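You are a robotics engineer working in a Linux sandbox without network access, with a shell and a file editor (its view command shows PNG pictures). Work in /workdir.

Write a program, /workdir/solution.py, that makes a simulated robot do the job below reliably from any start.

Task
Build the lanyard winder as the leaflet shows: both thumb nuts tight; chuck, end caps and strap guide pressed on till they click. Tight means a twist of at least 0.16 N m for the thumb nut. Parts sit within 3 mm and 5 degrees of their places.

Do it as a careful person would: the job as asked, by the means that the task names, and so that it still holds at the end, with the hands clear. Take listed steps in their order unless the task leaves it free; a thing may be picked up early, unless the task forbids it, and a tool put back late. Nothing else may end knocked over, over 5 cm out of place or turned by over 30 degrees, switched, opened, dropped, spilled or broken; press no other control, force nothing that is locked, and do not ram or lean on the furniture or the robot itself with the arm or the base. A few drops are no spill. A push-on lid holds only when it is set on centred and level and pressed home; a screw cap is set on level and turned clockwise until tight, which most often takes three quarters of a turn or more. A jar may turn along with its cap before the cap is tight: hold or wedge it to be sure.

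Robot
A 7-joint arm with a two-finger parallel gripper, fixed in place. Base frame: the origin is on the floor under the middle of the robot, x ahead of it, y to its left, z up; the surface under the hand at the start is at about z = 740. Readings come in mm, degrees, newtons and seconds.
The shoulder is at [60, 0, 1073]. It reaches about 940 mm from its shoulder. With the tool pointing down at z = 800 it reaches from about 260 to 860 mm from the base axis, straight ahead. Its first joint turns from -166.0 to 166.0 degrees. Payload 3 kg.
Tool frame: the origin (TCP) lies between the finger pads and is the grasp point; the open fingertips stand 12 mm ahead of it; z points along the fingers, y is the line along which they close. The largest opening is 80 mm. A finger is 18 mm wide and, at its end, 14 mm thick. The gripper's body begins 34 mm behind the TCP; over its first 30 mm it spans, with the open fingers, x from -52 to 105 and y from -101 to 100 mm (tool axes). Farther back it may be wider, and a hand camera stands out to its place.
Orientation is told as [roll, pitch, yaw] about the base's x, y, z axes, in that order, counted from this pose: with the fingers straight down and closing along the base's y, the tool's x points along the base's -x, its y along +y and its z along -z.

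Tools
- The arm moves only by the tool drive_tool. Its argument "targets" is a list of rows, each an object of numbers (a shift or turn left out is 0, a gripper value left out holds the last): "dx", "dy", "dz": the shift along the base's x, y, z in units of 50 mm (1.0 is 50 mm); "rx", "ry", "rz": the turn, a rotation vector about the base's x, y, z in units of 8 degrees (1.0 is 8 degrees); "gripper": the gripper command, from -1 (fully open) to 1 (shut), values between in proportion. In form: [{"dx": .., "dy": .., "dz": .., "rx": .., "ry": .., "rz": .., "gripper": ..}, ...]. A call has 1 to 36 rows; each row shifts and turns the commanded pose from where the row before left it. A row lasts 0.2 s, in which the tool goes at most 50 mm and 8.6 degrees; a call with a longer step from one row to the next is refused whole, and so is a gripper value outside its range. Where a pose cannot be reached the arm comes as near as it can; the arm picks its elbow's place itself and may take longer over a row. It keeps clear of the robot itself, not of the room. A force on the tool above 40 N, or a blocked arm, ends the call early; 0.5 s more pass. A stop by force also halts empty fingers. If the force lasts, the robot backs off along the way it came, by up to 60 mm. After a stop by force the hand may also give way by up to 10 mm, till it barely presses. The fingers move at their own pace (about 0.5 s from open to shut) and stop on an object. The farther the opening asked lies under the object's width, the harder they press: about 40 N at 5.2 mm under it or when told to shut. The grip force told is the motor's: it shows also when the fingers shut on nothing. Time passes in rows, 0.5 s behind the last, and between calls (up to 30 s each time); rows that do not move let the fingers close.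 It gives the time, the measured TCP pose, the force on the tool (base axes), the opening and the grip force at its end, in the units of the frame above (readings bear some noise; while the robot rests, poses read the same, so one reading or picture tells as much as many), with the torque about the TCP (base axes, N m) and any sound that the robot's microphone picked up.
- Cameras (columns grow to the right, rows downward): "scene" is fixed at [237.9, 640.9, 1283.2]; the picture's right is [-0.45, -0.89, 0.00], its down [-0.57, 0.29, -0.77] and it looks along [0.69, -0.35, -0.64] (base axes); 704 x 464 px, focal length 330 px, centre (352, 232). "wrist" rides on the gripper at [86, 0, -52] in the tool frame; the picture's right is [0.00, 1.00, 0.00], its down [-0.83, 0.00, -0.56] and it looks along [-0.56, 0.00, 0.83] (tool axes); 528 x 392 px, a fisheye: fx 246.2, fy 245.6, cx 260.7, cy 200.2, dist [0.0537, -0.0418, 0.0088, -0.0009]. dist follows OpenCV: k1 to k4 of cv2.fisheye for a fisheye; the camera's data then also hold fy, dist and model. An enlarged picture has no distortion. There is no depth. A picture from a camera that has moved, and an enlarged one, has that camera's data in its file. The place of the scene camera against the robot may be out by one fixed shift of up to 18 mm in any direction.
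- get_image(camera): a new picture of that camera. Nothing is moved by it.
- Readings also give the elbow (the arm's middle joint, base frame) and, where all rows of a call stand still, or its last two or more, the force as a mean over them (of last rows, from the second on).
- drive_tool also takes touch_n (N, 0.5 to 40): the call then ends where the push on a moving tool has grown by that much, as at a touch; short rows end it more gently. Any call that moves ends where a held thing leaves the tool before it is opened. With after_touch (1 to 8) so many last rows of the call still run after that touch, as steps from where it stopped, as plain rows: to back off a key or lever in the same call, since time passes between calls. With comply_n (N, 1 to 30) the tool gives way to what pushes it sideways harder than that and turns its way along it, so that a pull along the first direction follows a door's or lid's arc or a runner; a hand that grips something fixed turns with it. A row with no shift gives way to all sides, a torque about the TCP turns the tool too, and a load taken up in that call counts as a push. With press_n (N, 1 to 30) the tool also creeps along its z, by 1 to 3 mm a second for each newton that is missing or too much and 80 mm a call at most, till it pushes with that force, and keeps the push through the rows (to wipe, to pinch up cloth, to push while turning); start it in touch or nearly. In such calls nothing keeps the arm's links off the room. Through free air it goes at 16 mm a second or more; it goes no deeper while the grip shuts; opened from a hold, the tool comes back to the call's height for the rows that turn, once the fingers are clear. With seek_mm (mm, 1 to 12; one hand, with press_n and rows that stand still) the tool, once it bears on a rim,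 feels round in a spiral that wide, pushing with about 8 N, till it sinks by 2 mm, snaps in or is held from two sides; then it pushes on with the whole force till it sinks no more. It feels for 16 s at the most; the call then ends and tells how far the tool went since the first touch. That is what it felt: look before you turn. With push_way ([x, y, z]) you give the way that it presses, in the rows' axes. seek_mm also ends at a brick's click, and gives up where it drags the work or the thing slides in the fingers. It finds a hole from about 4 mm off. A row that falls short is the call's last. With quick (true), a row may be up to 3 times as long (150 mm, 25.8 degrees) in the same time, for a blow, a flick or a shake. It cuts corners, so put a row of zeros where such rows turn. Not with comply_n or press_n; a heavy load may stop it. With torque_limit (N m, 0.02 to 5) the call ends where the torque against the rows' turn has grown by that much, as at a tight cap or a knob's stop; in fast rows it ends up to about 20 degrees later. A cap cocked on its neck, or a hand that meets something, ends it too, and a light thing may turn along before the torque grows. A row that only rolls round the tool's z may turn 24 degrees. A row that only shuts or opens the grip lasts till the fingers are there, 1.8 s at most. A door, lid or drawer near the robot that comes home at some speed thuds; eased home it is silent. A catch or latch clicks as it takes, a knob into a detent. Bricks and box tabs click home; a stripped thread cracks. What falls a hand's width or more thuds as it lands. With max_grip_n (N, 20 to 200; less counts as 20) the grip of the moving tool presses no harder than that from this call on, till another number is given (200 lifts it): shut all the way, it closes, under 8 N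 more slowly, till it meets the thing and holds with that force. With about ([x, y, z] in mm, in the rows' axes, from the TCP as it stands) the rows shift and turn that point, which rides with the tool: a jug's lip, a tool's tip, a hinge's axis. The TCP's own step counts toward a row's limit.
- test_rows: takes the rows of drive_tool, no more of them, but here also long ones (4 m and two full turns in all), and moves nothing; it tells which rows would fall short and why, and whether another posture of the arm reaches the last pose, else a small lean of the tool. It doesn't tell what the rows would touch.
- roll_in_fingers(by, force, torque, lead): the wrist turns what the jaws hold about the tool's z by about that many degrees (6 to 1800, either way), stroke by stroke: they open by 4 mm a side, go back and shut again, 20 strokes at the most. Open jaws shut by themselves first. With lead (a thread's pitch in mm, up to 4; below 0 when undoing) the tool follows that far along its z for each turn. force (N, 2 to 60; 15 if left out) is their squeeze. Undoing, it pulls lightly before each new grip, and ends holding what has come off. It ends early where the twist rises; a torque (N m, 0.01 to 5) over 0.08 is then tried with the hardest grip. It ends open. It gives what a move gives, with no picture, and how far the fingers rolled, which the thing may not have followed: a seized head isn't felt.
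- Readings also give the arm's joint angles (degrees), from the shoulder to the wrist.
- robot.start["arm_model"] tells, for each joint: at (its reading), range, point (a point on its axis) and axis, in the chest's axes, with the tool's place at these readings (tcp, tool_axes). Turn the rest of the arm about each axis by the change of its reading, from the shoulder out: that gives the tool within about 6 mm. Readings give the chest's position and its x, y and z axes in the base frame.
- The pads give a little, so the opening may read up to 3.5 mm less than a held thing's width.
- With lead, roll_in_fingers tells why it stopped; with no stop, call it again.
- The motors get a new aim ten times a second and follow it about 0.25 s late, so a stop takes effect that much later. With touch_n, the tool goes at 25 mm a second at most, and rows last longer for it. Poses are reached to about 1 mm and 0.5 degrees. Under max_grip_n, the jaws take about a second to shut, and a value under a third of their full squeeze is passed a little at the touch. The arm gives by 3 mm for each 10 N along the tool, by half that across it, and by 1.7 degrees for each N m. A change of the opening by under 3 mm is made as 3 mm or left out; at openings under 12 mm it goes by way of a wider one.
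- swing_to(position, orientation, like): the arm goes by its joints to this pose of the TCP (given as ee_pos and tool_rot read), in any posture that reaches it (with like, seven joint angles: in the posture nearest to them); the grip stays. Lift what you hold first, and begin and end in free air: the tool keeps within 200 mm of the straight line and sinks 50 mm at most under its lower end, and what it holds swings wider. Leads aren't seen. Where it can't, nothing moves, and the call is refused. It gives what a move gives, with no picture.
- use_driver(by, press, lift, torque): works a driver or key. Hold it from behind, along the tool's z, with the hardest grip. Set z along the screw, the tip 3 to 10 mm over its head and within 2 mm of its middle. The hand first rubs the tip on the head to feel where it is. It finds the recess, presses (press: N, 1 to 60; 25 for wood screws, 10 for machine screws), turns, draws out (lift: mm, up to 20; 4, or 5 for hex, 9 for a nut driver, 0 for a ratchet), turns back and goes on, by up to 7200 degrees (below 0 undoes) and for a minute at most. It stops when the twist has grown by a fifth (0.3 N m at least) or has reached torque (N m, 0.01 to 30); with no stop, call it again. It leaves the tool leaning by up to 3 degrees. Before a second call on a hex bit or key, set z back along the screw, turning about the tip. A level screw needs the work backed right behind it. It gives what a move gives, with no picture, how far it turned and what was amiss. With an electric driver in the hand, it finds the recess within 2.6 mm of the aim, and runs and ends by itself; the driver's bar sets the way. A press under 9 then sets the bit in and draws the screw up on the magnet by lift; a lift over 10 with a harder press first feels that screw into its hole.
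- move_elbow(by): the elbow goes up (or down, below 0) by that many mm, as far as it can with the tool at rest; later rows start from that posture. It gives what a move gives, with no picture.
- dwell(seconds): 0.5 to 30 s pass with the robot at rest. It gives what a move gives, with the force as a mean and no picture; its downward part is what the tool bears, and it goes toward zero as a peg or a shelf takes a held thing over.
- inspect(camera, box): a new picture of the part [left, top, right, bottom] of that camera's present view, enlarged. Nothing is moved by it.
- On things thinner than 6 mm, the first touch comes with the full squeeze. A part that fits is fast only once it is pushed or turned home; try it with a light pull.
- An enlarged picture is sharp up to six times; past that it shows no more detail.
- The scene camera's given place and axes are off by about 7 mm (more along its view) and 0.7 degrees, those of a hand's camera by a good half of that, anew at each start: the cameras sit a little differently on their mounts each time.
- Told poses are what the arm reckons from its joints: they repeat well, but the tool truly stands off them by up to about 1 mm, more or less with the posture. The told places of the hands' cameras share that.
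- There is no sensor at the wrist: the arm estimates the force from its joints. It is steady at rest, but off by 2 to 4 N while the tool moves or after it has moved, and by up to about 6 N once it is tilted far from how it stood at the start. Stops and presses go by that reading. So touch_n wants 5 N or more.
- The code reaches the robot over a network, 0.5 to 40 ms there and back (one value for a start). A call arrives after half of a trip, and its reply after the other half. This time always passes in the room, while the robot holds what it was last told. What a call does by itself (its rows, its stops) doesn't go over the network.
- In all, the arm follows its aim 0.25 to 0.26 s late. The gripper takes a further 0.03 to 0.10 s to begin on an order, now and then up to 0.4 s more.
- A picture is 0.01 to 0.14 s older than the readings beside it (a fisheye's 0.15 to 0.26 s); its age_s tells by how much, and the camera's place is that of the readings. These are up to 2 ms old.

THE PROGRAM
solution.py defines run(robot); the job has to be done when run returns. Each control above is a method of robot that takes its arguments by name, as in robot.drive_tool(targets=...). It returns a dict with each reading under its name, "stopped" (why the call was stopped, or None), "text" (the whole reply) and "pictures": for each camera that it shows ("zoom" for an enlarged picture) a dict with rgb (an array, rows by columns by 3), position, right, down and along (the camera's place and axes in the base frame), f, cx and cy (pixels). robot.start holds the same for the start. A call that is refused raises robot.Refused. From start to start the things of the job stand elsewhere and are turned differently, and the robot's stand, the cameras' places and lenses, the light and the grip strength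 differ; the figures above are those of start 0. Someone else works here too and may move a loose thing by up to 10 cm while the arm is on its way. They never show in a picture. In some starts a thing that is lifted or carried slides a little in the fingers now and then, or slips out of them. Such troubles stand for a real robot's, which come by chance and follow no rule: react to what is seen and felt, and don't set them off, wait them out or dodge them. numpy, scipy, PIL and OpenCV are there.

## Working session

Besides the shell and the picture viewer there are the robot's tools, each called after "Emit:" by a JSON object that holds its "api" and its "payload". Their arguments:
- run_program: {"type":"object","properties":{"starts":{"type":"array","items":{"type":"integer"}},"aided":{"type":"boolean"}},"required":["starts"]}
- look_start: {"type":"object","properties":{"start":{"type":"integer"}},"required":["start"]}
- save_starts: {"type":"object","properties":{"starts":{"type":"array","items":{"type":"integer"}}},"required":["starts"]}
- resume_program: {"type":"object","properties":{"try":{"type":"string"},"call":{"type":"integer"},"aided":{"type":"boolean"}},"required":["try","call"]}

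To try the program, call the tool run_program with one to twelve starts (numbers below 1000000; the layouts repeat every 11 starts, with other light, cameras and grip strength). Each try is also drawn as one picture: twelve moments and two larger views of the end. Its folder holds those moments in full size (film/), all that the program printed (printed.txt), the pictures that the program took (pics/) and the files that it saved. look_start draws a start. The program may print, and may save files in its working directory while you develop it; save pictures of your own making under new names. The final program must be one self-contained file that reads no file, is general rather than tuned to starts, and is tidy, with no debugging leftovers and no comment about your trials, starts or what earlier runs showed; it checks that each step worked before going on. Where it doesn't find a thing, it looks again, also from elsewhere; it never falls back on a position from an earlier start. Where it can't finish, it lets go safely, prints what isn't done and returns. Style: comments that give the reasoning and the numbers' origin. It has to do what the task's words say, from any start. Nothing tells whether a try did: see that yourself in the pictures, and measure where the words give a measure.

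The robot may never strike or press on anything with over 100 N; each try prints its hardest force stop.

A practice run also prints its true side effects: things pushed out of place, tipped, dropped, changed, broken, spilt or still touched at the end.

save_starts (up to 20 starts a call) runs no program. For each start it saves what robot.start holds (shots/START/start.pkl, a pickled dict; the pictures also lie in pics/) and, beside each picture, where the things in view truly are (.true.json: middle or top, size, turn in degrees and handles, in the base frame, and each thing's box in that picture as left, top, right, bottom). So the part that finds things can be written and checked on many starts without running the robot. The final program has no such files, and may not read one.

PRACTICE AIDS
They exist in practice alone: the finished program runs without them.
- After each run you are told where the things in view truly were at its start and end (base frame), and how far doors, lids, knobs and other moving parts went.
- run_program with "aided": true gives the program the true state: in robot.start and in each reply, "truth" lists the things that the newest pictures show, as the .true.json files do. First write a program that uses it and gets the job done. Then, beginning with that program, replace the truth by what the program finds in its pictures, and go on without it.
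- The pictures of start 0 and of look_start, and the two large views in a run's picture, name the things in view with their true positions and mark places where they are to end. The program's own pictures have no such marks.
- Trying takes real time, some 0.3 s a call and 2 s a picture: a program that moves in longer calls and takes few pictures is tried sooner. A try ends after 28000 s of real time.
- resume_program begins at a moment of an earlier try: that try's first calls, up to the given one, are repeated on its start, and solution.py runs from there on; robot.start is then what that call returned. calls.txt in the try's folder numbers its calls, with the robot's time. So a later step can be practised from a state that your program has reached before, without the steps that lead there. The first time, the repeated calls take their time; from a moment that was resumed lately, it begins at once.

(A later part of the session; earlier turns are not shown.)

```bash
cd /workdir && cat src/80_job.py
```

```text
# ---------------------------------------------------------------- the job


class Job:
    """Looks, fetches and fits, and checks each step before the next."""

    def __init__(self, robot):
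        self.arm = Arm(robot)
        self.scene = Scene(self.arm.shoulder)
        self.held = None  # The part in the fingers, with its pose in the tool's frame.
        self.width = 0.0
        self.tried = None  # The last step whose part has been brought over its post.

    # ------------------------------------------------ getting about

    def boxes(self):
        boxes = hand_boxes(self.arm.opening)
        return np.concatenate([boxes, boxes_round(self.held.kind, self.held.pose)]) if self.held else boxes

    def check_hold(self):
        """The pads give by up to 3.5 mm; jaws that have shut further have lost the part."""
        if self.held and self.arm.opening < self.width - 4.5:
            part, self.held = self.held, None
            place = self.scene.surface_under(apply(self.arm.pose @ part.pose, part.kind.middle))
            self.scene.loose.append(Part(part.kind, part.kind.resting(place, 0)))
            raise Slipped(f'the {part.kind.name} left the fingers')

    def travel(self, goal):
        """Goes to a pose in free air by a way that has been checked for room."""
        legs = route(self.scene, self.arm.pose, goal, self.boxes())
        if legs is None:
            raise Setback('there is no clear way')
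        for end, step in legs:
            if end[2, 3] < self.arm.height - 20:
                self.arm.raise_elbow()
            arrived = self.arm.move(end, step)
            self.check_hold()
            if not arrived or np.linalg.norm(difference(self.arm.pose, end)[0]) > 12:
                raise Setback(f'the arm was held up ({self.arm.reply["stopped"]})')

    def lift(self, height):
        """Straight up, and gently at first, since the hand may be close to things."""
        start = self.arm.aim
        self.arm.drive([raised(start, rise) for rise in (2, 5, *np.arange(10, height, 10), height) if rise <= height])
        self.check_hold()

    # ------------------------------------------------ looking

    def survey(self):
        """Finds the plate, the leaflet, the table's ends and the parts, and calibrates the camera."""
        arm, scene = self.arm, self.scene
        self.find_plate()
        # The leaflet, 270 mm high, stands behind the plate; this pose is 350 mm up and in front of both.
        back = scene.plate @ turn(z=180 * (scene.plate[:2, 1] @ (scene.plate[:2, 3] - arm.shoulder[:2]) < 0))
        arm.move(tool_pose(apply(back, (0, -150, 350)), heading(back[:, 1])), 40)
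        arm.rest()
        wide, whole = arm.look(), arm.enlarge(apply(back, (0, 0, 30)), 240)
        scene.plate = fit_plate(whole, PLATE, scene.plate)[0]
        scene.leaflet = search_pose(wide, [LEAFLET_RULES], back @ shift(y=190),
                                    [(200, 7), (110, 5), None, None, None, (20, 2)], axes=back, blur=1.5)[0]
        scene.ends = [self.find_end(wide, back @ turn(z=side) @ shift(x=600), 250, 15) for side in (0, 180)]
        # Views from both sides and from above tell the camera's true mount from the plate's place.
        views = [whole]
        for x, yaw, lean in ((-40, 40, 0), (100, 40, 0), (60, 0, 28), (100, -40, 0), (-40, -40, 0)):
            point = apply(scene.plate, (x, 0, 50))
            pose = aimed_at(point, 290, heading(back[:, 1]) + yaw, lean)
            if scene.clearance([pose], self.boxes())[0] > 20:
                self.travel(pose)
                arm.rest()
                views.append(arm.enlarge(point, 90))
        arm.mount, scene.plate, agreement = calibrate(views, scene.plate)
        if agreement < 0.55:
            raise Setback('the pictures of the plate do not agree')
        scene.leaflet = search_pose(whole, [LEAFLET_RULES], scene.leaflet,
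                                    [(12, 1), (12, 1), None, None, None, (2.5, 0.25)], axes=back, blur=1)[0]
        for side in (0, 1):
            frame = back @ shift(y=-20) @ turn(z=180 * side)
            self.travel(aimed_at(apply(frame, (270, 0, 0)), 480, heading(back[:, 1]), 14))
            arm.rest()
            scene.ends[side] = self.find_end(arm.look(), scene.ends[side], 40, 3)
            for x in (130, 430):
                self.take_in(arm.enlarge(apply(frame, (x, 0, 0)), 250))

    def find_plate(self):
        """Looks for the plate from high up, straight ahead and then to either side."""
        arm, finds = self.arm, []
        arm.grip(80)
        arm.move(moved_to(arm.pose, (*arm.pose[:2, 3], TABLE + 380)), 30)
        for yaw in (0, -45, 45):
            arm.move(turn(z=yaw) @ tool_pose((380, 0, TABLE + 380), 0), 40)
            arm.rest()
            finds.append(find_plate(arm.look(), TABLE))
            if finds[-1][1] > 0.65:
                break
        self.scene.plate, share = max(finds, key=lambda find: find[1])
        if share < 0.25:
            raise Setback('the plate is not in sight')

    def check_plate(self):
        """Makes sure that the winder stands where it stood; if it doesn't, finds it anew."""
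        arm, scene = self.arm, self.scene
        middle = apply(scene.plate, (0, 0, 30))
        if not self.go_to_see(middle, 400):
            return
        view = arm.enlarge(middle, 260)
        if winder_in(view, scene, (0, 0), [])[1] < 0.3:
            plate, agreement = fit_plate(view, scene.winder, find_plate(arm.look(), scene.table)[0])
            if agreement > 0.4:
                for part in scene.mounted:
                    part.put(plate @ inverse(scene.plate) @ part.pose)
                scene.plate = plate

    @staticmethod
    def find_end(view, guess, slack, swing):
        return search_pose(view, [TABLE_END], guess, [(slack, 2.5), None, None, None, None, (swing, 0.5)],
                           axes=guess, blur=0.8)[0]

    def take_in(self, view):
        """Brings the list of loose parts up to date with a picture; gives those that it shows."""
        sighting = Sighting(view, self.scene, self.held)
        found = sighting.parts()
        unseen = [part for part in self.scene.loose if not sighting.shows(part)]
        for part in found[:]:
            # A part cut by the picture's rim or half hidden is known better from before.
            for twin in [old for old in unseen if np.linalg.norm(old.middle - part.middle) < 8 + old.kind.radius]:
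                if twin.score > part.score and not sighting.shows(part):
                    found.remove(part)
                    break
                unseen.remove(twin)
        self.scene.loose = unseen + found
        return found

    def go_to_see(self, point, distance, variant=0):
        """Brings the camera to rest where it sees a point; tells whether there is such a place."""
        for pose in viewpoints(self.scene, point, distance, self.boxes(), variant):
            if route(self.scene, self.arm.pose, pose, self.boxes()) is not None:
                self.travel(pose)
                self.arm.rest()
                return True
        return False

    def look_at(self, point, radius=130, variant=0):
        """Goes to look at what lies round a point; gives the parts seen."""
        return self.take_in(self.arm.enlarge(point, radius)) if self.go_to_see(point, 2.2 * radius, variant) else []

    def find(self, kind, passed_over):
        """A loose part of this kind, just seen: where one was last seen, near there, or anywhere on the table."""
        scene = self.scene

        def known():
            parts = [part for part in scene.loose if part.kind is kind
                     and all(np.linalg.norm(part.middle - point) > 8 for point in passed_over)]
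            return sorted(parts, key=lambda part: (part.score < 0.95, np.linalg.norm(part.middle - self.arm.pose[:3, 3])))

        last = [part.middle for part in known()][:1]
        sweep = [(point, 190, variant) for point in last for variant in (1, 2)]
        sweep += [(apply(scene.plate, (x, y, 0)), 200, variant) for variant in (0, 1)
                  for y, way in ((-170, 1), (110, -1)) for x in (-450, -225, 0, 225, 450)[::way]]
        for spot in [None] + sweep:
            if spot:
                self.look_at(*spot)
            for variant in range(4):
                if not known():
                    break
                aim = known()[0]
                seen = self.look_at(aim.middle, variant=variant)
                if aim in scene.loose:
                    scene.loose.remove(aim)
                near = [part for part in known() if part in seen and np.linalg.norm(part.middle - aim.middle) < 70]
                if near:
                    return min(near, key=lambda part: np.linalg.norm(part.middle - aim.middle))
        return None

    # ------------------------------------------------ fetching

    def pick(self, part, grasp):
        """Takes a part, unless a last close look shows that it lies otherwise; tells whether it is held."""
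        arm, scene, kind = self.arm, self.scene, part.kind
        arm.grip(grasp.opening)
        self.travel(hover_over(part, grasp))
        arm.rest()
        view = arm.enlarge(part.middle, np.hypot(kind.radius, kind.height / 2) + 16)
        pose, edges, _ = max(attitudes(view, scene, kind, part.middle, 6), key=lambda fit: fit[1] - fit[2])
        # From this close a part's edges agree by 0.55 or more, and chance edges by 0.35 at most.
        if edges < 0.42:
            raise Setback(f'the {kind.name} is no longer where it was seen')
        # The grasp follows the part; it turns with it only where flat faces or the crank's handle matter.
        swing = 0.0
        if not part.upright and tilt_of(part.pose) < 160:
            swing = wrap(heading(pose[:, 2]) - heading(part.pose[:, 2]), 360 / (1 + kind.either_way))
        elif kind in (CRANK, CHUCK, GUIDE):
            swing = wrap(heading(pose[:, 0]) - heading(part.pose[:, 0]), kind.period)
        if abs(swing) > 8 or abs(tilt_of(pose) - tilt_of(part.pose)) > 20:
            part.put(pose)
            return False
        change = shift(*apply(pose, kind.middle)) @ turn(z=swing) @ shift(*-part.middle)
        part.put(pose if kind.teeth and part.upright else change @ part.pose)
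        tool = change @ grasp.tool
        if not (arm.move(raised(tool, hover_over(part, grasp)[2, 3] - tool[2, 3] - 4), 4, touch_n=10)
                and arm.move(raised(tool, 5), 4, touch_n=10)):
            raise Setback(f'the hand met something on its way to the {kind.name}')
        if not arm.feel(tool):
            arm.move(raised(arm.pose, 1), 1)
        arm.close()
        if not -4.5 < arm.opening - grasp.width < 2 or arm.reply['gripper_force'] < 15:
            arm.grip(grasp.opening)
            raise Setback(f'the jaws did not close on the {kind.name}')
        scene.loose.remove(part)
        # The hand stands up to 1 mm off its aim; the jaws draw the part along only in their own direction.
        off = apply(inverse(tool), arm.pose[:3, 3]) * [1, 0, 1]
        self.held, self.width = Part(kind, gripped(part, tool @ shift(*off))), grasp.width
        self.lift(hover_over(part, grasp)[2, 3] - tool[2, 3] + 10)
        return True

    def see_held(self, view):
        """Fits the held part's pose anew, since it may have slid or swung between the pads; gives its agreement."""
        kind, pose = self.held.kind, view.tool @ self.held.pose
        pivot, fits = apply(inverse(self.held.pose), (0, 0, 0)), []
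        # A shift along the line of sight hardly shows, so the freer guesses have to fit clearly better.
        for across, along, swing, handicap in ((0, 0, 0, 0), (0, 12, 24, 0.05), (12, 12, 24, 0.1)):
            guess = search_pose(view, kind.solids, pose, [(across, 1), None, (along, 1), None, (swing, 3), None],
                                (), pivot, view.tool, blur=3)[0]
            spread = (0.4 + across / 8, 0.4, 0.25 + along / 8, 0.3, 0.7 + swing / 8, 0.3 + 6 * bool(kind.teeth))
            found, agreement = fit_pose([view], kind.shapes, guess, spread, (), pivot, view.tool)
            fits.append((agreement - handicap, agreement, found))
        _, agreement, pose = max(fits, key=lambda fit: fit[0])
        self.held.put(inverse(view.tool) @ pose)
        return agreement

    def put_down(self, drop, rest, opening):
        """Sets the held part on the table, by feel, and lets go."""
        arm, scene, kind = self.arm, self.scene, self.held.kind
        self.travel(raised(drop, 30) @ inverse(self.held.pose))
        arm.rest()
        self.see_held(arm.enlarge(apply(arm.pose, self.held.middle), kind.radius + kind.height / 2 + 10))
        tool = clear_of(drop @ inverse(self.held.pose), scene.table - 1, self.width)
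        arm.move(raised(tool, 6), 5, touch_n=10) and arm.feel(raised(tool, -1.5), 5)
        self.check_hold()
        self.held = None
        arm.grip(opening)
        scene.loose.append(Part(kind, rest, 1.0))
        self.lift(max(scene.loose[-1].top + 28 - arm.height, 20))

    def fetch(self, step):
        """Ends holding an upright part of the step's kind so that it can go on to its post."""
        passed_over, part = [], None
        for _ in range(10):
            part = part or self.find(step.kind, passed_over)
            if part is None:
                raise Setback(f'no {step.kind.name} can be found or reached')
            grasp = plan(self.scene, part, step)
            if grasp is None:
                passed_over.append(part.middle)
            elif not self.pick(part, grasp):
                continue
            elif grasp.drop is None:
                return
            else:
                self.put_down(grasp.drop, grasp.rest, grasp.opening)
            part = None
        raise Setback(f'the {step.kind.name} would not come to hand')

    def set_aside(self):
        """Puts the held part down on a free place, in the resting attitude nearest to its own."""
        part = Part(self.held.kind, self.arm.pose @ self.held.pose)
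        tilt = tilt_of(part.pose)
        rest = min(part.kind.tilts, key=lambda other: abs(other - tilt))
        righting = turn(*unit(np.cross([0, 0, 1], part.pose[:3, 2])) * (rest - tilt))
        grasp = Grasp(self.arm.pose, self.width, min(self.width + 14, 80))
        grasp.drop = grasp.rest = grounded(part, righting)
        if plan_to_set_down(self.scene, part, [grasp], lambda pose: True) is None:
            raise Setback(f'there is no place to put the {part.kind.name} down')
        self.put_down(grasp.drop, grasp.rest, grasp.opening)

    # ------------------------------------------------ fitting

    def line_up(self, step):
        """Brings the held part to just over its post, from one picture of both; gives its seat."""
        arm, kind = self.arm, step.kind
        for _ in range(3):
            before = self.held.pose
            seat = best_seat(self.scene, step, before, self.width + 8)[0]
            if seat is None:
                raise Setback(f'the {kind.name} is held so that it cannot go on')
            self.travel(raised(seat, step.rise + 14) @ inverse(before))
            arm.rest()
            view = arm.enlarge(apply(seat, (0, 0, step.rise + 8)), kind.radius + 45)
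            self.check_hold()
            if self.see_held(view) < 0.28:
                raise Setback(f'the {kind.name} is not seen in the fingers')
            if np.linalg.norm(np.r_[difference(before, self.held.pose)]) < 4:
                break
        else:
            raise Setback(f'the {kind.name} keeps sliding in the fingers')
        plate, agreement = winder_in(view, self.scene, step.post, [(kind.solids, view.tool @ self.held.pose)])
        if agreement < 0.3:
            raise Setback('the winder is not where it was')
        seat = plate @ inverse(self.scene.plate) @ seat
        for height in (8, 3):
            if not arm.move(raised(seat, step.rise + height) @ inverse(self.held.pose), 2, touch_n=8):
                raise Setback(f'the {kind.name} met something over its post')
        return seat

    def slide_on(self, step, seat):
        """Lowers the held part on to its post till it is home, or at its thread or its catch."""
        arm, kind = self.arm, step.kind
        home = (seat @ inverse(self.held.pose))[2, 3]
        # The thread takes the nut 8 mm over its seat, and a catch holds a part 1 to 2 mm over it.
        near = 9.5 if kind is NUT else 3.5 if kind in PUSH_FITS else 1.5
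        for force, twist in ((8, 1), (8, -2), (14, 3), (20, -4)):
            arm.feel(raised(arm.aim, home - 2 - arm.height), 7)
            self.check_hold()
            short = arm.height - home
            if short < near:
                return
            if kind in (WHITE, BLUE) and short < 11:
                # Tooth stands on tooth: try a fifth of the pitch further, to either side in turn.
                axis = arm.aim @ self.held.pose
                arm.move(raised(axis, 2) @ turn(z=twist * kind.period / 5) @ inverse(self.held.pose), 3)
            else:
                arm.seek(force)
                self.check_hold()
                if arm.height - home < near:
                    return
        if arm.height - home > step.rise - 3.5:
            raise Setback(f'the {kind.name} does not find its post')

    def push(self, forces):
        """Pushes straight down, harder each time, till a snap is heard; ends with the load taken off."""
        arm = self.arm
        for force in (*forces, 12):
            # The push that overcomes the catch may stop a millimetre short, so a light one follows it.
            snapped = arm.snapped
            force = 12 if snapped else force
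            # The arm gives by 5 mm for each 10 N at this reach. A stop takes the load off by itself.
            goal = raised(arm.aim, -4 - force / 2)
            if arm.feel(goal, force):
                arm.aim = goal
                arm.move(arm.pose, 5)
            if snapped:
                break

    def withdraw(self, step):
        """Lifts the hand till the fingertips, or what they hold, clear the post and the part on it."""
        top = max(step.entry, step.foot + step.kind.height) + self.scene.table
        lowest = Part(step.kind, self.arm.pose @ self.held.pose).bottom if self.held else self.arm.height - 13
        self.lift(max(top + 15 - lowest, 5))

    def put_on(self, step):
        """Puts the held part on its post, pushes it home if it has a catch, and lets go."""
        arm, kind = self.arm, step.kind
        self.tried = step
        seat = self.line_up(step)
        arm.snapped = False
        try:
            self.slide_on(step, seat)
            if kind in PUSH_FITS:
                self.push((14, 22, 29))
            self.held = None
        finally:
            if self.held is None:
                arm.grip(self.width + 8 + 5 * (kind is ROLLER))
            self.withdraw(step)

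    def see_mounted(self, step):
        """The part's pose on its post and its height over its seat; None if three looks don't show it there."""
        arm, kind = self.arm, step.kind
        point = apply(self.scene.plate, (*step.post, step.foot + kind.height / 2))
        for variant in range(3):
            if variant == 0 and np.linalg.norm(arm.pose[:3, 3] - point) < 70:
                arm.grip(max(arm.opening, 50))
                arm.rest()
            elif not self.go_to_see(point, 200, variant):
                continue
            pose, above, agreement = seen_on_post(arm.enlarge(point, kind.radius + 40), self.scene, step)
            # A part that is there agrees by 0.55 or more, a bare post by 0.2 at most.
            if agreement > 0.36:
                return pose, above
        return None

    def come_down_to(self, step, tool):
        """Brings the empty hand to a pose on the step's post from straight above; tells whether the way was free."""
        top = self.scene.table + max(step.entry, step.foot + step.kind.height) + 10 * (step.kind is NUT)
        self.travel(raised(tool, max(top + 22 - tool[2, 3], 5)))
        return self.arm.move(tool, 3, touch_n=8)

    def press_down(self, step, pose):
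        """Presses on a part's top with the fingertips, harder than the pads can hold it; tells whether it got to."""
        arm, kind = self.arm, step.kind
        opening = 0 if kind in PUSH_FITS else 10 if kind is ROLLER else 14
        tool = best_turn(self.scene, step, tool_pose(apply(pose, (0, 0, kind.height + 12.2)), heading(pose[:, 0])),
                         hand_boxes(opening))
        if tool is None:
            raise Setback(f'there is no room to press on the {kind.name}')
        arm.grip(opening)
        if not self.come_down_to(step, raised(tool, 5)):
            return False
        # No catch takes more than about 25 N, so a part that has borne 36 N without a sound was home already.
        arm.snapped = False
        arm.feel(raised(tool, -3))
        self.push((20, 30, 36) if kind in PUSH_FITS else (25,))
        return True

    def tighten(self, step, pose, above):
        """Screws down a nut that stands `above` mm over its seat; tells whether the twist rose to TWIST."""
        arm = self.arm
        # Held 17 mm over its foot, the fingers' wider part passes over the crank's handle. Their tips
        # don't, so the strokes keep to a third of a turn that has room for the open jaws.
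        home = tool_pose(apply(pose, (0, 0, 17 - above)), heading(self.scene.plate[:, 0]))
        start = best_turn(self.scene, step, home, hand_boxes(46, 29.5), STROKE)
        if start is None:
            raise Setback('there is no room to turn the thumb nut')
        arm.grip(42)
        if not self.come_down_to(step, raised(start, above)):
            return False
        stops = 0
        for _ in range(round((above + 5) / LEAD * 360 / STROKE)):
            reply = arm.note(arm.robot.roll_in_fingers(by=STROKE, force=20, torque=TWIST, lead=LEAD))
            # One stop may be a false alarm; a tight nut stops the next stroke too.
            stops = stops + 1 if 'rose to the torque' in reply['text'] else 0
            if stops == 2:
                return True
            above = max(above - LEAD * reply['fingers rolled'] / 360, -0.5)
            # The stroke has centred the hand on the nut.
            start = moved_to(start, (*arm.pose[:2, 3], start[2, 3]))
            arm.roll_back(wrap(heading(start[:, 0]) - heading(arm.aim[:, 0]) - 90) + 90)
            arm.move(raised(start, above), 5)
        return False

    def fit(self, step):
        """Gets a part on to its post, makes it fast, and checks in a picture that it sits at its place."""
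        kind = step.kind
        # After a setback over the post, the part may have come down on it all the same.
        if self.tried is not step or self.see_mounted(step) is None:
            self.fetch(step)
            self.put_on(step)
        fast = self.arm.snapped if kind in PUSH_FITS else kind is not NUT
        for remedies_left in (3, 2, 1, 0):
            seen = self.see_mounted(step)
            if seen is None:
                raise Setback(f'the {kind.name} is not on its post')
            pose, above = seen
            # The picture gives the height to 0.8 mm, and 3 mm are allowed.
            if fast and above < 2.2:
                self.scene.mounted.append(Part(kind, raised(pose, -above)))
                self.scene.winder += [solid.placed(*step.post, step.foot) for solid in kind.solids]
                self.arm.snapped = False
                return
            if remedies_left:
                fast = self.tighten(step, pose, above) if kind is NUT else self.press_down(step, pose)
                self.withdraw(step)
        raise Unfinished(f'the {kind.name} is on its post, but would not go home')

    # ------------------------------------------------ the whole job

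    def recover(self):
        """Frees the hand after a setback and looks at what lies under it."""
        arm = self.arm
        arm.rest()
        try:
            self.check_hold()
        except Slipped:
            pass
        spot = self.scene.surface_under(arm.pose[:3, 3])
        if self.scene.off_plate(spot) < 0:
            self.check_plate()
        if self.held:
            self.set_aside()
        self.look_at(spot, 170)

    def persist(self, name, task):
        """Tries a task up to eight times."""
        for attempt in range(8):
            try:
                if attempt and self.scene.ends:
                    self.recover()
                return task()
            except (Setback, self.arm.robot.Refused) as trouble:
                print(f'{name}: {trouble}')
        raise Unfinished(f'{name} failed eight times')

    def leave(self):
        """Lets go of what is held, on the table if it can, and takes the hand up and away from the winder."""
        for move in (lambda: self.held and self.set_aside(),
                     lambda: self.scene.ends and self.travel(
                         tool_pose(apply(self.scene.plate, (0, -140, 260)), heading(self.scene.plate[:, 1])))):
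            try:
                move()
            except (Setback, self.arm.robot.Refused) as trouble:
                print(f'on leaving: {trouble}')
        self.arm.grip(80)


def run(robot):
    job = Job(robot)
    try:
        job.persist('the first look round', job.survey)
        for step in STEPS:
            job.persist(step.name, lambda: job.fit(step))
    except Unfinished as trouble:
        print(f'Stopped: {trouble}. Not done:', '; '.join(step.name for step in STEPS[len(job.scene.mounted):]))
    else:
        print('The winder is built: all parts are seen on their seats, the nuts are tight and the push fits have clicked.')
    job.leave()
```

```bash
cd /workdir && cat dev/h.py dev/lib.py dev/d7.py dev/sm.py; nproc
```

```text
# ================================================================ DEV HARNESS
import pickle, base64, time, os, re, traceback
np.set_printoptions(precision=2, suppress=True, linewidth=170)
LOG = open('log.txt', 'w')
def log(*a):
    print(*a, file=LOG, flush=True)
SKIP = ('clock', 'ee_pos', 'tool_rot', 'wrist_force', 'ft_torque', 'gripper_width', 'gripper_force', 'joint angles', 'elbow', 'chest', 'truth')
class Spy:
    def __init__(self, robot, n=0):
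        self.robot, self.start, self.Refused, self.n = robot, robot.start, robot.Refused, n
        self.truth = None
    def __getattr__(self, name):
        f = getattr(self.robot, name)
        def call(**k):
            t = time.time()
            try: r = f(**k)
            except Exception as e:
                log('  REFUSED', name, e); raise
            self.n += 1
            if r.get('truth'): self.truth = r['truth']
            opts = {a: (len(b) if a == 'targets' else np.round(b, 2).tolist() if not isinstance(b, str) else b) for a, b in k.items()}
            extra = ' | '.join(l for l in r.get('text', '').split('\n') if l.strip() and not l.strip().startswith(SKIP + ('joints allow', 'mean force')) and '.png' not in l)
            if name in ('inspect', 'get_image'):
                log('  #%d %s' % (self.n, name))
                for p in r['pictures'].values(): self.picture = p
            else:
                log(re.sub(r"[,'\[\]]|targets: ", '', '  #%d %s %s t%.0f P%s R%s F%s T%s w%s/%.0f' % (self.n, name.replace('drive_tool', 'd'), str(opts).replace("'targets': ", ''), r['clock'], r['ee_pos'], r['tool_rot'], r['wrist_force'], r['ft_torque'], r['gripper_width'], r['gripper_force'])), 'STOP' if r['stopped'] else '', extra[:400], '@j', np.round(r['joint angles']).astype(int).tolist())
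            return r
        return call
def overlay(view, items, name):
    im = view.rgb[..., ::-1].copy()
    im = np.clip(im * (150 / max(np.percentile(im, 70), 40)), 0, 255).astype(np.uint8)
    for k, (solids, pose) in enumerate(items):
        o = Outline(view, solids, pose, [it for it in items if it[1] is not pose], spacing=4)
        for u, v in view.project(apply(pose, o.points)):
            if 0 <= int(v) < im.shape[0] and 0 <= int(u) < im.shape[1]: im[int(v), int(u)] = [(255, 0, 255), (0, 255, 255), (255, 255, 0)][min(k, 2)]
    cv2.imwrite('o%03d_%s.png' % (SPY.n, name), im[::-1, ::-1])
def plain(job):
    sc = job.scene
    P = lambda p: (KINDS.index(p.kind), p.pose, p.score)
    return dict(n=SPY.n, shoulder=sc.shoulder, plate=sc.plate, leaflet=sc.leaflet, tint=sc.tint, ends=sc.ends, mounted=[P(p) for p in sc.mounted],
                loose=[P(p) for p in sc.loose], held=job.held and P(job.held), width=job.width, mount=job.arm.mount, lens=LENS,
                extra={})
def keep(job, name):
    st = plain(job)
    try: pickle.dump(st, open('s_%s.pkl' % name, 'wb'))
    except Exception: st['extra'] = {}; pickle.dump(st, open('s_%s.pkl' % name, 'wb'))
    log('== state', name, 'call', SPY.n)
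def keep_view(job, name):
    st = plain(job); st['picture'] = SPY.picture; st['opening'] = job.arm.opening; st['extra'] = {}
    pickle.dump(st, open('v%03d_%s.pkl' % (SPY.n, name), 'wb'))
def spied(cls, name, before=None, after=None):
    f = getattr(cls, name)
    def g(self, *a, **k):
        if before: before(self, *a, **k)
        r = f(self, *a, **k)
        if after: after(self, r, *a, **k)
        return r
    setattr(cls, name, g)
def rel(pose): return 'uvz %s tilt %.1f yaw %.1f' % ((inverse(JOB.scene.plate) @ pose)[:3, 3], tilt_of(pose), heading((inverse(JOB.scene.plate) @ pose)[:, 0]))
VIEW = [None]
def _enl(self, r, *a, **k):
    VIEW[0] = r
    if KEEP_VIEWS: keep_view(JOB, 'z')
KEEP_VIEWS = True
spied(Arm, 'enlarge', after=_enl)
spied(Job, 'take_in', after=lambda self, r, *a: log('take_in', [(p.kind.name, p.middle.round().tolist(), round(tilt_of(p.pose)), round(p.score, 2)) for p in r]))
spied(Job, 'pick', before=lambda self, part, g: log('pick', part.kind.name, part.middle, 'lean %.0f' % (180 - tilt_of(g.tool)), 'cost %.0f' % g.cost, 'drop' if g.drop is not None else ''),
      after=lambda self, r, part, g: (overlay(VIEW[0], [(part.kind.solids + [part.kind.teeth] * bool(part.kind.teeth), part.pose)], 'pick'), log('picked', r, part.middle)))
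_see = Job.see_held
def see_held(self, view, *a):
    before = self.held.pose
    r = _see(self, view, *a)
    log('see_held', r, 'shift', difference(before, self.held.pose)[0], 'turn', difference(before, self.held.pose)[1])
    return r
Job.see_held = see_held
def begin(robot, state=None):
    global SPY, JOB, LENS
    if state is None:
        SPY = Spy(robot); LENS = dict(robot.start['pictures']['wrist']); LENS['rgb'] = np.zeros_like(LENS['rgb'][..., :1])
        JOB = Job(SPY)
        return JOB
    st = pickle.load(open(state, 'rb'))
    SPY = Spy(robot, st['n']); LENS = st['lens']
    SPY.start = dict(robot.start); SPY.start['pictures'] = {'wrist': LENS}
    SPY.start['chest position'] = st['shoulder']; SPY.start['arm_model'] = {'point': [[0, 0, 0]]}
    JOB = job = Job(SPY); sc = job.scene
    P = lambda p: Part(KINDS[p[0]], p[1], p[2])
    sc.plate, sc.leaflet, sc.tint, sc.ends = st['plate'], st['leaflet'], st['tint'], st['ends']
    sc.mounted, sc.loose = [P(p) for p in st['mounted']], [P(p) for p in st['loose']]
    sc.winder += [s.placed(*t.post, t.foot) for t in STEPS[:len(sc.mounted)] for s in t.kind.solids]
    job.held, job.width, job.arm.mount = st['held'] and P(st['held']), st['width'], st['mount']
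    job.__dict__.update(st['extra'])
    return job

_note = Arm.note
def note(self, reply, aim=None):
    r = _note(self, reply, aim)
    if aim is not None and not reply['stopped']:
        d = np.r_[difference(aim, self.pose)]
        if self.aim is self.pose: log('    aim reset', d)
        RESID.append(d)
    return r
RESID = []
Arm.note = note
def _lu(self, seat, step):
    tool = seat @ inverse(self.held.pose)
    log('lined up', step.name, rel(seat), 'home z %.1f' % tool[2, 3])
    plate = seat @ inverse(shift(*step.post, step.foot) @ turn(z=heading((inverse(self.scene.plate) @ seat)[:, 0])))
    overlay(VIEW[0], [(step.kind.shapes, VIEW[0].tool @ self.held.pose), (PLATE, plate)], 'line')
    keep(self, 'lined%d' % STEPS.index(step))
spied(Job, 'line_up', after=_lu)
_wi = winder_in
def winder_in(view, scene, post, others):
    r = _wi(view, scene, post, others)
    log('winder_in %.2f' % r[1], apply(inverse(scene.plate) @ r[0], (*post, 40)) - (*post, 40))
    return r
_so = seen_on_post
def seen_on_post(view, scene, step):
    r = _so(view, scene, step)
    log('see_mounted', rel(r[0]), 'above %.2f' % r[1], 'agree %.2f' % r[2]); overlay(VIEW[0], [(step.kind.shapes, r[0])], 'seat')
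    return r
_cal = calibrate
def calibrate(views, plate):
    r = _cal(views, plate)
    log('calibrate %d views %.2f' % (len(views), r[2]), np.r_[(inverse(TOLD_MOUNT) @ r[0])[:3, 3], rotation_vector(inverse(TOLD_MOUNT) @ r[0])])
    return r
_fpl = find_plate
def find_plate(view, table):
    r = _fpl(view, table); log('find_plate %.2f' % r[1], r[0][:2, 3]); return r
LASTFIT = [0]
_fp = fit_pose
def fit_pose(*a, **k):
    r = _fp(*a, **k); LASTFIT[0] = r[1]
    return r
spied(Job, 'fit', before=lambda self, step: log('=====', step.name, 'real %.0f cpu %.0f' % (time.time() - T0, time.process_time())))
spied(Job, 'fetch', after=lambda self, r, step: keep(self, 'held%d' % STEPS.index(step)))
spied(Job, 'fit', after=lambda self, r, step: keep(self, 'done%d' % STEPS.index(step)))
spied(Job, 'survey', after=lambda self, r: (keep(self, 'survey'), log('survey', self.scene.plate[:3, 3], [apply(inverse(self.scene.plate), e[:3, 3]) for e in self.scene.ends], len(self.scene.loose))))
T0 = time.time()
_print = print
def print(*a, **k):
    _print(*a, **k)
    if 'file' not in k:
        _print('PRINT', *a, file=LOG, flush=True)
        if VIEW[0] is not None and ':' in str(a[0]): overlay(VIEW[0], [], 'trouble')
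_Job = Job
def full(robot):
    global Job
    job = begin(robot)
    Job = lambda robot: job
    try: _run(SPY)
    except Exception: print(traceback.format_exc())
    print('real %.0f cpu %.0f' % (time.time() - T0, time.process_time()))
_run = run
run = full
def snap(name, point=None, radius=60):
    arm = JOB.arm; arm.rest()
    v = arm.enlarge(arm.pose[:3, 3] if point is None else point, radius)
    overlay(v, [(p.kind.solids, p.pose) for p in JOB.scene.mounted[::-1]], name)
    return v
import glob,pickle,json,time,sys
import numpy as np,cv2
for f in sorted(glob.glob('/workdir/src/*.py')): exec(compile(open(f).read(),f,'exec'))
np.set_printoptions(precision=2,suppress=True,linewidth=160)
def survey(S): return pickle.load(open(f'/workdir/runs/008_start{S}/survey.pkl','rb'))
def truth(S):
    out=[]
    for n in ('scene','wrist'):
        for t in json.load(open(f'/workdir/shots/{S%11}/pics/000_{n}.true.json'))['things']:
            if not any(o['name']==t['name'] and o['centre']==t['centre'] for o in out): out.append(t)
    return out
def draw(view,items,scale=1,col=(255,0,255),im=None):
    if im is None: im=cv2.resize(view.rgb[...,::-1].copy(),None,fx=scale,fy=scale,interpolation=cv2.INTER_CUBIC)
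    for solids,pose in items:
        o=Outline(view,solids,pose,spacing=4)
        for u,v in view.project(apply(pose,o.points))*scale: 
            if 0<=int(v)<im.shape[0] and 0<=int(u)<im.shape[1]: im[int(v),int(u)]=col
    return im
def sheet(ims,cols,out,rot=True):
    h=max(i.shape[0] for i in ims);w=max(i.shape[1] for i in ims); rows=(len(ims)+cols-1)//cols
    M=np.zeros((h*rows,w*cols,3),np.uint8)
    for k,i in enumerate(ims):
        if rot: i=i[::-1,::-1]
        M[k//cols*h:k//cols*h+i.shape[0],k%cols*w:k%cols*w+i.shape[1]]=i
    cv2.imwrite('/workdir/v/'+out+'.png',M)
NAMES={'brass bush':BUSH,'crank wheel':CRANK,'white gear':WHITE,'blue gear':BLUE,'thumb nut':NUT,'card chuck':CHUCK,'guide roller':ROLLER,'end cap':CAP,'strap guide':GUIDE}
def truth_parts(things):
    out=[]
    for t in things:
        if t['name'] in NAMES:
            k=NAMES[t['name']]; out.append((k,shift(*t['centre'])@turn(z=t['yaw'])@turn(y=t['tilt'])@shift(*-k.middle)))
    return out
def scene_of(S):
    cal=pickle.load(open('/workdir/dev/cal.pkl','rb')); M,P=cal[S]
    sc=Scene(np.array([60,0,1073.])); sc.plate=P; sc.leaflet=pickle.load(open('/workdir/dev/leaf.pkl','rb'))[S]
    sc.ends=[P@shift(615,0,0),P@turn(z=180)@shift(615,0,0)]
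    return sc,M
def load(f):
    st=pickle.load(open(f,'rb')); sc=Scene(st['shoulder']); P=lambda p: Part(KINDS[p[0]],p[1],p[2])
    sc.plate,sc.leaflet,sc.tint,sc.ends=st['plate'],st['leaflet'],st['tint'],st['ends']
    sc.mounted,sc.loose=[P(p) for p in st['mounted']],[P(p) for p in st['loose']]
    sc.winder+=[s.placed(*t.post,t.foot) for t in STEPS[:len(sc.mounted)] for s in t.kind.solids]
    v=View(st['picture'],st['mount'],st['opening']) if 'picture' in st else None
    return sc,v,st['held'] and P(st['held']),st
def bright(im): return np.clip(im*(170/max(np.percentile(im,70),40)),0,255).astype(np.uint8)
exec(open('dev/lib.py').read())
sc,v,held,st=load('runs/024_start47/v664_z.pkl')
Job.take_in(type('J',(),dict(scene=sc,held=None))(),v)
part=[p for p in sc.loose if p.kind is CHUCK][0]
g=plan(sc,part,STEPS[8]); h=hover_over(part,g); print(tilt_and_yaw(h,sc.shoulder),h[:3,3])
b=hand_boxes(g.opening)
for z in (0,10,20,40,60,100,150):
    P=Posture(raised(h,z)[None],sc.shoulder); print(z,P.easy,P.last_joint,P.strain,sc.clearance([raised(h,z)],b))
print(route(sc,v.tool,h,b))
"""sm.py RUN : one line per step with the marginal numbers"""
import sys,re,glob
for d in sorted(glob.glob('/workdir/runs/%s*'%sys.argv[1])):
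    print('##',d); out=''
    for l in open(d+'/log.txt'):
        l=l.rstrip()
        if l.startswith('====='): print(out); out=re.sub(r' on .*? real',' r',l[6:]).replace('cpu ','c')+':'
        elif l.startswith('pick '): out+=' pick(%s)'%re.sub(r'.*lean (\d+) cost (\d+) ?(drop)?',r'l\1 c\2\3',l).replace('drop','D')
        elif l.startswith('picked False'): out+=' REPLAN'
        elif l.startswith('see_held'):
            v=[float(x) for x in re.findall(r'-?\d+\.\d*',l)]; m=max(abs(x) for x in v[1:]); out+=' h%.2f'%v[0]+('(%.0f)'%m if m>2 else '')
        elif l.startswith('winder_in'): out+=' w'+l.split()[1]
        elif l.startswith('see_mounted'): out+=' seat[%s %s y%s]'%(re.search(r'above (\S+)',l)[1],l.split()[-1],re.search(r'yaw (\S+)',l)[1])
        elif l.startswith('take_in []'): out+=' EMPTY'
        elif l.startswith('PRINT'): out+='\n   !! '+l[6:140]
        elif l.startswith(('calibrate','find_plate','survey')): out+=' '+re.sub(r'\s+',' ',l)[:90]
        elif l.startswith('  #'):
            if 'seek_mm' in l: out+=' SEEK'
            if 'heard' in l: out+=' %s@%s'%(re.search(r'heard: (\w+)',l)[1],(re.search(r'touch_n: (\d+)',l) or [0,'-'])[1])
            if 'passed its limit' in l: out+=' FORCE%s#%s'%(re.search(r'limit at (\d+)',l)[1],l.split()[0][1:])
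            if 'blocked' in l: out+=' BLOCKED'
            if 'left the tool' in l: out+=' LEFT'
            if 'rose to' in l: out+=' tw%s'%re.search(r'rolled: (\d+)',l)[1]
        elif 'REFUSED' in l: out+=' REFUSED'
    print(out)
2
```

```bash
cd /workdir && W=170 ./lg 024_start47 | grep -v '^  #' | sed -n 1,140p
```

```text
find_plate 0.88 [ 544. -384.]
calibrate 6 views 0.81 [ 2.58  1.81 -4.26  0.01 -0.33 -0.37]
take_in [('roller', [312.0, -376.0, 754.0], 0, (1.25)), ('roller', [442.0, -635.0, 754.0], 0, (1.16)), ('roller', [582.0, -555.0, 754.0], 0, (1.02)), ('thumb nut', [345.0
take_in [('chuck', [302.0, -803.0, 761.0], 0, (0.78)), ('chuck', [287.0, -812.0, 753.0], 108, (0.81)), ('strap guide', [161.0, -728.0, 750.0], 90, (1.14)), ('roller', [44
take_in [('crank wheel', [903.0, -291.0, 765.0], 0, (1.15)), ('blue gear', [620.0, -161.0, 756.0], 0, (0.95)), ('roller', [581.0, -555.0, 754.0], 0, (1.17)), ('brass bush
take_in [('crank wheel', [903.0, -291.0, 765.0], 0, (1.13)), ('white gear', [807.0, -47.0, 752.0], 0, (1.1)), ('blue gear', [620.0, -161.0, 756.0], 0, (0.97)), ('brass bu
survey [ 551.72 -396.02  740.4 ] [array([611.85, -24.97,  -0.43]), array([-615.45,   -2.85,   -0.38])] 18
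===== brass bush on gear post 1 real 41 cpu 15
take_in [('white gear', [807.0, -47.0, 752.0], 0, (0.97)), ('blue gear', [620.0, -161.0, 756.0], 0, (1.07)), ('brass bush', [698.0, -100.0, 746.0], 0, (1.39))]
pick brass bush [ 698.4  -100.02  745.89] lean 0 cost 9 
picked True [ 697.89 -100.11  746.07]
see_held 0.9273333845461182 shift [-0.43  0.14 -0.09] turn [-0.03  0.28  0.  ]
winder_in 0.89 [ 0.52 -0.21  0.2 ]
lined up brass bush on gear post 1 uvz [-109.88   -0.21   14.2 ] tilt 0.0 yaw 120.0 home z 770.6
winder_in 0.83 [0.24 0.09 0.21]
see_mounted uvz [-110.24    0.14   14.  ] tilt 0.0 yaw 0.0 above -0.22 agree 0.94
===== brass bush on gear post 2 real 71 cpu 19
take_in [('blue gear', [620.0, -161.0, 756.0], 0, (1.06)), ('brass bush', [548.0, -237.0, 746.0], 0, (1.39))]
pick brass bush [ 548.48 -237.03  745.9 ] lean 0 cost 12 
PRINT brass bush on gear post 2: the brass bush is no longer where it was seen
take_in [('blue gear', [620.0, -161.0, 756.0], 0, (1.0)), ('brass bush', [600.0, -212.0, 746.0], 0, (1.39)), ('brass bush', [399.0, -309.0, 746.0], 0, (1.35))]
===== brass bush on gear post 2 real 80 cpu 21
take_in [('blue gear', [620.0, -161.0, 756.0], 0, (0.96)), ('brass bush', [599.0, -212.0, 746.0], 0, (1.4))]
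pick brass bush [ 599.32 -211.68  745.88] lean 0 cost 20 
picked True [ 599.14 -211.93  745.84]
see_held 0.9193111858299607 shift [-0.47  0.12 -0.15] turn [-0.04  0.22  0.  ]
winder_in 0.86 [ 0.37 -0.01  0.2 ]
lined up brass bush on gear post 2 uvz [-31.43  -0.01  14.2 ] tilt 0.0 yaw -150.0 home z 769.7
winder_in 0.86 [ 0.44  0.05 -0.11]
see_mounted uvz [-31.62   0.02  13.26] tilt 0.0 yaw -0.0 above -0.63 agree 0.92
===== brass bush on gear post 3 real 114 cpu 24
take_in [('roller', [312.0, -377.0, 754.0], 0, (1.2)), ('brass bush', [399.0, -309.0, 746.0], 0, (1.34))]
pick brass bush [ 398.72 -309.03  745.89] lean 5 cost 18 
picked True [ 398.49 -308.81  746.02]
see_held 0.7568193144333498 shift [-0.22  0.08 -0.01] turn [-0.02  0.37 -0.  ]
winder_in 0.64 [ 0.44  0.12 -0.37]
lined up brass bush on gear post 3 uvz [14.34  0.12 13.63] tilt 0.0 yaw 30.0 home z 769.8
winder_in 0.87 [0.27 0.16 0.23]
see_mounted uvz [14.23  0.16 14.7 ] tilt 0.0 yaw -0.0 above 0.47 agree 0.85
===== crank wheel on gear post 1 real 148 cpu 27
take_in [('crank wheel', [902.0, -290.0, 766.0], 0, (1.06))]
pick crank wheel [ 902.26 -290.46  765.52] lean 25 cost 28 drop
picked True [ 902.24 -290.71  765.74]
see_held 0.44934426109247233 shift [-0.07 -0.18  0.04] turn [-0.01  0.11  0.2 ]
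take_in [('crank wheel', [580.0, 43.0, 766.0], 0, (1.11))]
pick crank wheel [580.05  43.14 765.55] lean 0 cost 9 
PRINT crank wheel on gear post 1: the crank wheel left the fingers
take_in [('crank wheel', [580.0, 43.0, 766.0], 0, (1.14))]
===== crank wheel on gear post 1 real 189 cpu 30
take_in [('crank wheel', [580.0, 42.0, 766.0], 0, (1.08))]
pick crank wheel [579.78  42.41 765.59] lean 0 cost 9 
picked True [578.82  42.17 765.6 ]
see_held 0.21731991170363255 shift [0.02 0.12 0.14] turn [-0.04 -0.23 -0.6 ]
PRINT crank wheel on gear post 1: the crank wheel is not seen in the fingers
winder_in 0.07 [-0.46 -2.24  0.02]
find_plate 0.13 [ 764. -780.]
see_held 0.468495750805695 shift [-0.09  0.2   0.03] turn [-0.08  0.04 -1.92]
take_in [('blue gear', [620.0, -161.0, 756.0], 0, (1.0))]
===== crank wheel on gear post 1 real 233 cpu 34
winder_in 0.85 [ 0.26 -0.12  0.54]
see_mounted uvz [-110.11   -0.19   27.19] tilt 0.0 yaw -151.5 above 1.65 agree 0.13
winder_in 0.87 [ 0.39 -0.52  0.14]
see_mounted uvz [-110.     -0.41   30.96] tilt 0.0 yaw 59.5 above 5.82 agree 0.06
winder_in 0.83 [-0.16 -0.34  0.5 ]
see_mounted uvz [-110.51   -0.32   25.19] tilt 0.0 yaw 179.0 above -0.31 agree 0.12
take_in [('crank wheel', [580.0, 43.0, 766.0], 0, (1.07))]
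pick crank wheel [580.31  43.2  765.55] lean 0 cost 9 
picked True [579.82  42.9  765.66]
see_held 0.5677168521766109 shift [ 0.05  0.27 -0.03] turn [0.06 0.05 0.08]
winder_in 0.75 [ 0.61  0.02 -0.11]
lined up crank wheel on gear post 1 uvz [-109.79    0.02   24.89] tilt 0.0 yaw -0.0 home z 789.0
winder_in 0.81 [ 0.7  -0.01  0.1 ]
see_mounted uvz [-109.75    0.26   25.58] tilt 0.0 yaw 1.0 above 0.48 agree 0.61
===== white gear on gear post 2 real 271 cpu 37
take_in [('white gear', [807.0, -47.0, 752.0], 0, (1.03))]
pick white gear [807.25 -46.81 752.44] lean 0 cost 4 
picked True [806.3  -47.   752.88]
see_held 0.54949021447819 shift [0.38 0.18 7.15] turn [-0.03  0.24  1.18]
see_held 0.49992282699343404 shift [-0.1   0.05 -0.13] turn [-0.02  0.38  0.06]
winder_in 0.76 [ 0.69 -0.42  0.17]
lined up white gear on gear post 2 uvz [-31.11  -0.42  25.17] tilt 0.0 yaw 144.0 home z 796.4
winder_in 0.74 [0.85 0.01 0.34]
see_mounted uvz [-30.97  -0.06  25.35] tilt 0.0 yaw 9.5 above 0.02 agree 0.59
===== blue gear on gear post 3 real 317 cpu 51
take_in [('blue gear', [620.0, -161.0, 756.0], 0, (0.92))]
pick blue gear [ 619.83 -161.41  756.4 ] lean 10 cost 9 
picked True [ 619.14 -161.34  756.65]
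see_held 0.61997399446378 shift [-0.34  0.25 -0.14] turn [ 0.09  0.16 -1.26]
winder_in 0.53 [0.34 0.18 0.  ]
lined up blue gear on gear post 3 uvz [14.24  0.18 25.  ] tilt 0.0 yaw 27.7 home z 790.7
winder_in 0.68 [-0.03  0.28 -0.21]
see_mounted uvz [13.76  0.47 25.01] tilt 0.0 yaw 1.3 above 0.22 agree 0.62
===== thumb nut on gear post 1 real 364 cpu 64
take_in [('roller', [442.0, -635.0, 754.0], 0, (1.18)), ('thumb nut', [345.0, -536.0, 748.0], 0, (1.24)), ('end cap', [360.0, -601.0, 747.0], 0, (1.31)), ('end cap', [276
pick thumb nut [ 345.09 -535.81  747.93] lean 0 cost 6 
picked True [ 344.4  -535.74  748.1 ]
see_held 0.9042459028918804 shift [-0.27  0.05 -0.06] turn [ 0.03 -0.19  0.  ]
winder_in 0.67 [0.22 0.04 0.21]
lined up thumb nut on gear post 1 uvz [-110.18    0.04   50.51] tilt 0.0 yaw 160.1 home z 807.9
winder_in 0.66 [ 0.4  -0.44  0.12]
see_mounted uvz [-109.87   -0.23   57.84] tilt 0.0 yaw 0.2 above 7.43 agree 0.89
winder_in 0.67 [ 0.3  -0.04 -0.11]
see_mounted uvz [-110.09   -0.12   50.05] tilt 0.0 yaw 0.1 above -0.14 agree 0.82
===== thumb nut on gear post 2 real 705 cpu 69
take_in [('thumb nut', [211.0, -453.0, 748.0], 0, (1.28)), ('end cap', [276.0, -501.0, 747.0], 0, (1.32))]
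pick thumb nut [ 211.18 -453.34  747.94] lean 0 cost 9 
picked True [ 210.84 -453.18  748.11]
see_held 0.8788265043203249 shift [-0.16  0.05 -0.04] turn [ 0.   -0.25  0.  ]
winder_in 0.64 [ 0.33 -0.06  0.56]
lined up thumb nut on gear post 2 uvz [-31.47  -0.06  50.86] tilt 0.0 yaw -170.0 home z 808.2
winder_in 0.66 [ 0.38 -0.06  0.57]
see_mounted uvz [-31.39   0.1   58.12] tilt 0.0 yaw 0.0 above 7.26 agree 0.87
winder_in 0.68 [0.52 0.57 0.13]
see_mounted uvz [-31.05   0.2   50.49] tilt 0.0 yaw 0.1 above 0.05 agree 0.77
===== chuck on the blue gear real 1072 cpu 73
take_in [('chuck', [288.0, -814.0, 753.0], 108, (1.26)), ('brass bush', [298.0, -791.0, 751.0], 90, (0.79))]
take_in []
take_in []
take_in [('roller', [313.0, -376.0, 754.0], 0, (1.21))]
take_in [('roller', [312.0, -376.0, 754.0], 0, (1.19)), ('end cap', [361.0, -601.0, 747.0], 0, (1.22)), ('end cap', [276.0, -501.0, 747.0], 0, (1.26))]
take_in [('strap guide', [161.0, -729.0, 750.0], 90, (1.22)), ('end cap', [276.0, -501.0, 747.0], 0, (1.3))]
take_in [('chuck', [288.0, -815.0, 753.0], 108, (1.26)), ('strap guide', [161.0, -728.0, 750.0], 90, (1.21)), ('roller', [442.0, -635.0, 754.0], 0, (1.23)), ('brass bush'
take_in [('roller', [442.0, -635.0, 754.0], 0, (1.26)), ('roller', [581.0, -554.0, 754.0], 0, (1.27)), ('end cap', [452.0, -703.0, 747.0], 0, (1.26)), ('end cap', [360.0,
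take_in [('roller', [581.0, -555.0, 754.0], 0, (1.3))]
take_in []
take_in []
take_in []
take_in []
take_in [('roller', [312.0, -376.0, 754.0], 0, (1.2))]
take_in [('roller', [442.0, -635.0, 754.0], 0, (1.14)), ('roller', [313.0, -376.0, 754.0], 0, (1.1)), ('end cap', [361.0, -601.0, 747.0], 0, (1.25)), ('end cap', [276.0, 
take_in [('strap guide', [161.0, -728.0, 750.0], 90, (1.22)), ('end cap', [276.0, -501.0, 747.0], 0, (1.26))]
take_in [('chuck', [288.0, -815.0, 753.0], 108, (1.23)), ('strap guide', [161.0, -728.0, 750.0], 90, (1.18)), ('brass bush', [291.0, -785.0, 746.0], 0, (0.76)), ('end cap
take_in [('roller', [442.0, -635.0, 754.0], 0, (1.22)), ('roller', [581.0, -554.0, 754.0], 0, (1.12)), ('end cap', [452.0, -702.0, 747.0], 0, (1.26)), ('end cap', [360.0,
take_in [('roller', [581.0, -554.0, 754.0], 0, (1.31)), ('roller', [441.0, -635.0, 754.0], 0, (1.27))]
take_in []
take_in []
PRINT chuck on the blue gear: no chuck can be found or reached
take_in []
===== chuck on the blue gear real 1136 cpu 92
take_in [('chuck', [288.0, -814.0, 753.0], 108, (1.25)), ('brass bush', [292.0, -790.0, 746.0], 0, (0.75))]
```

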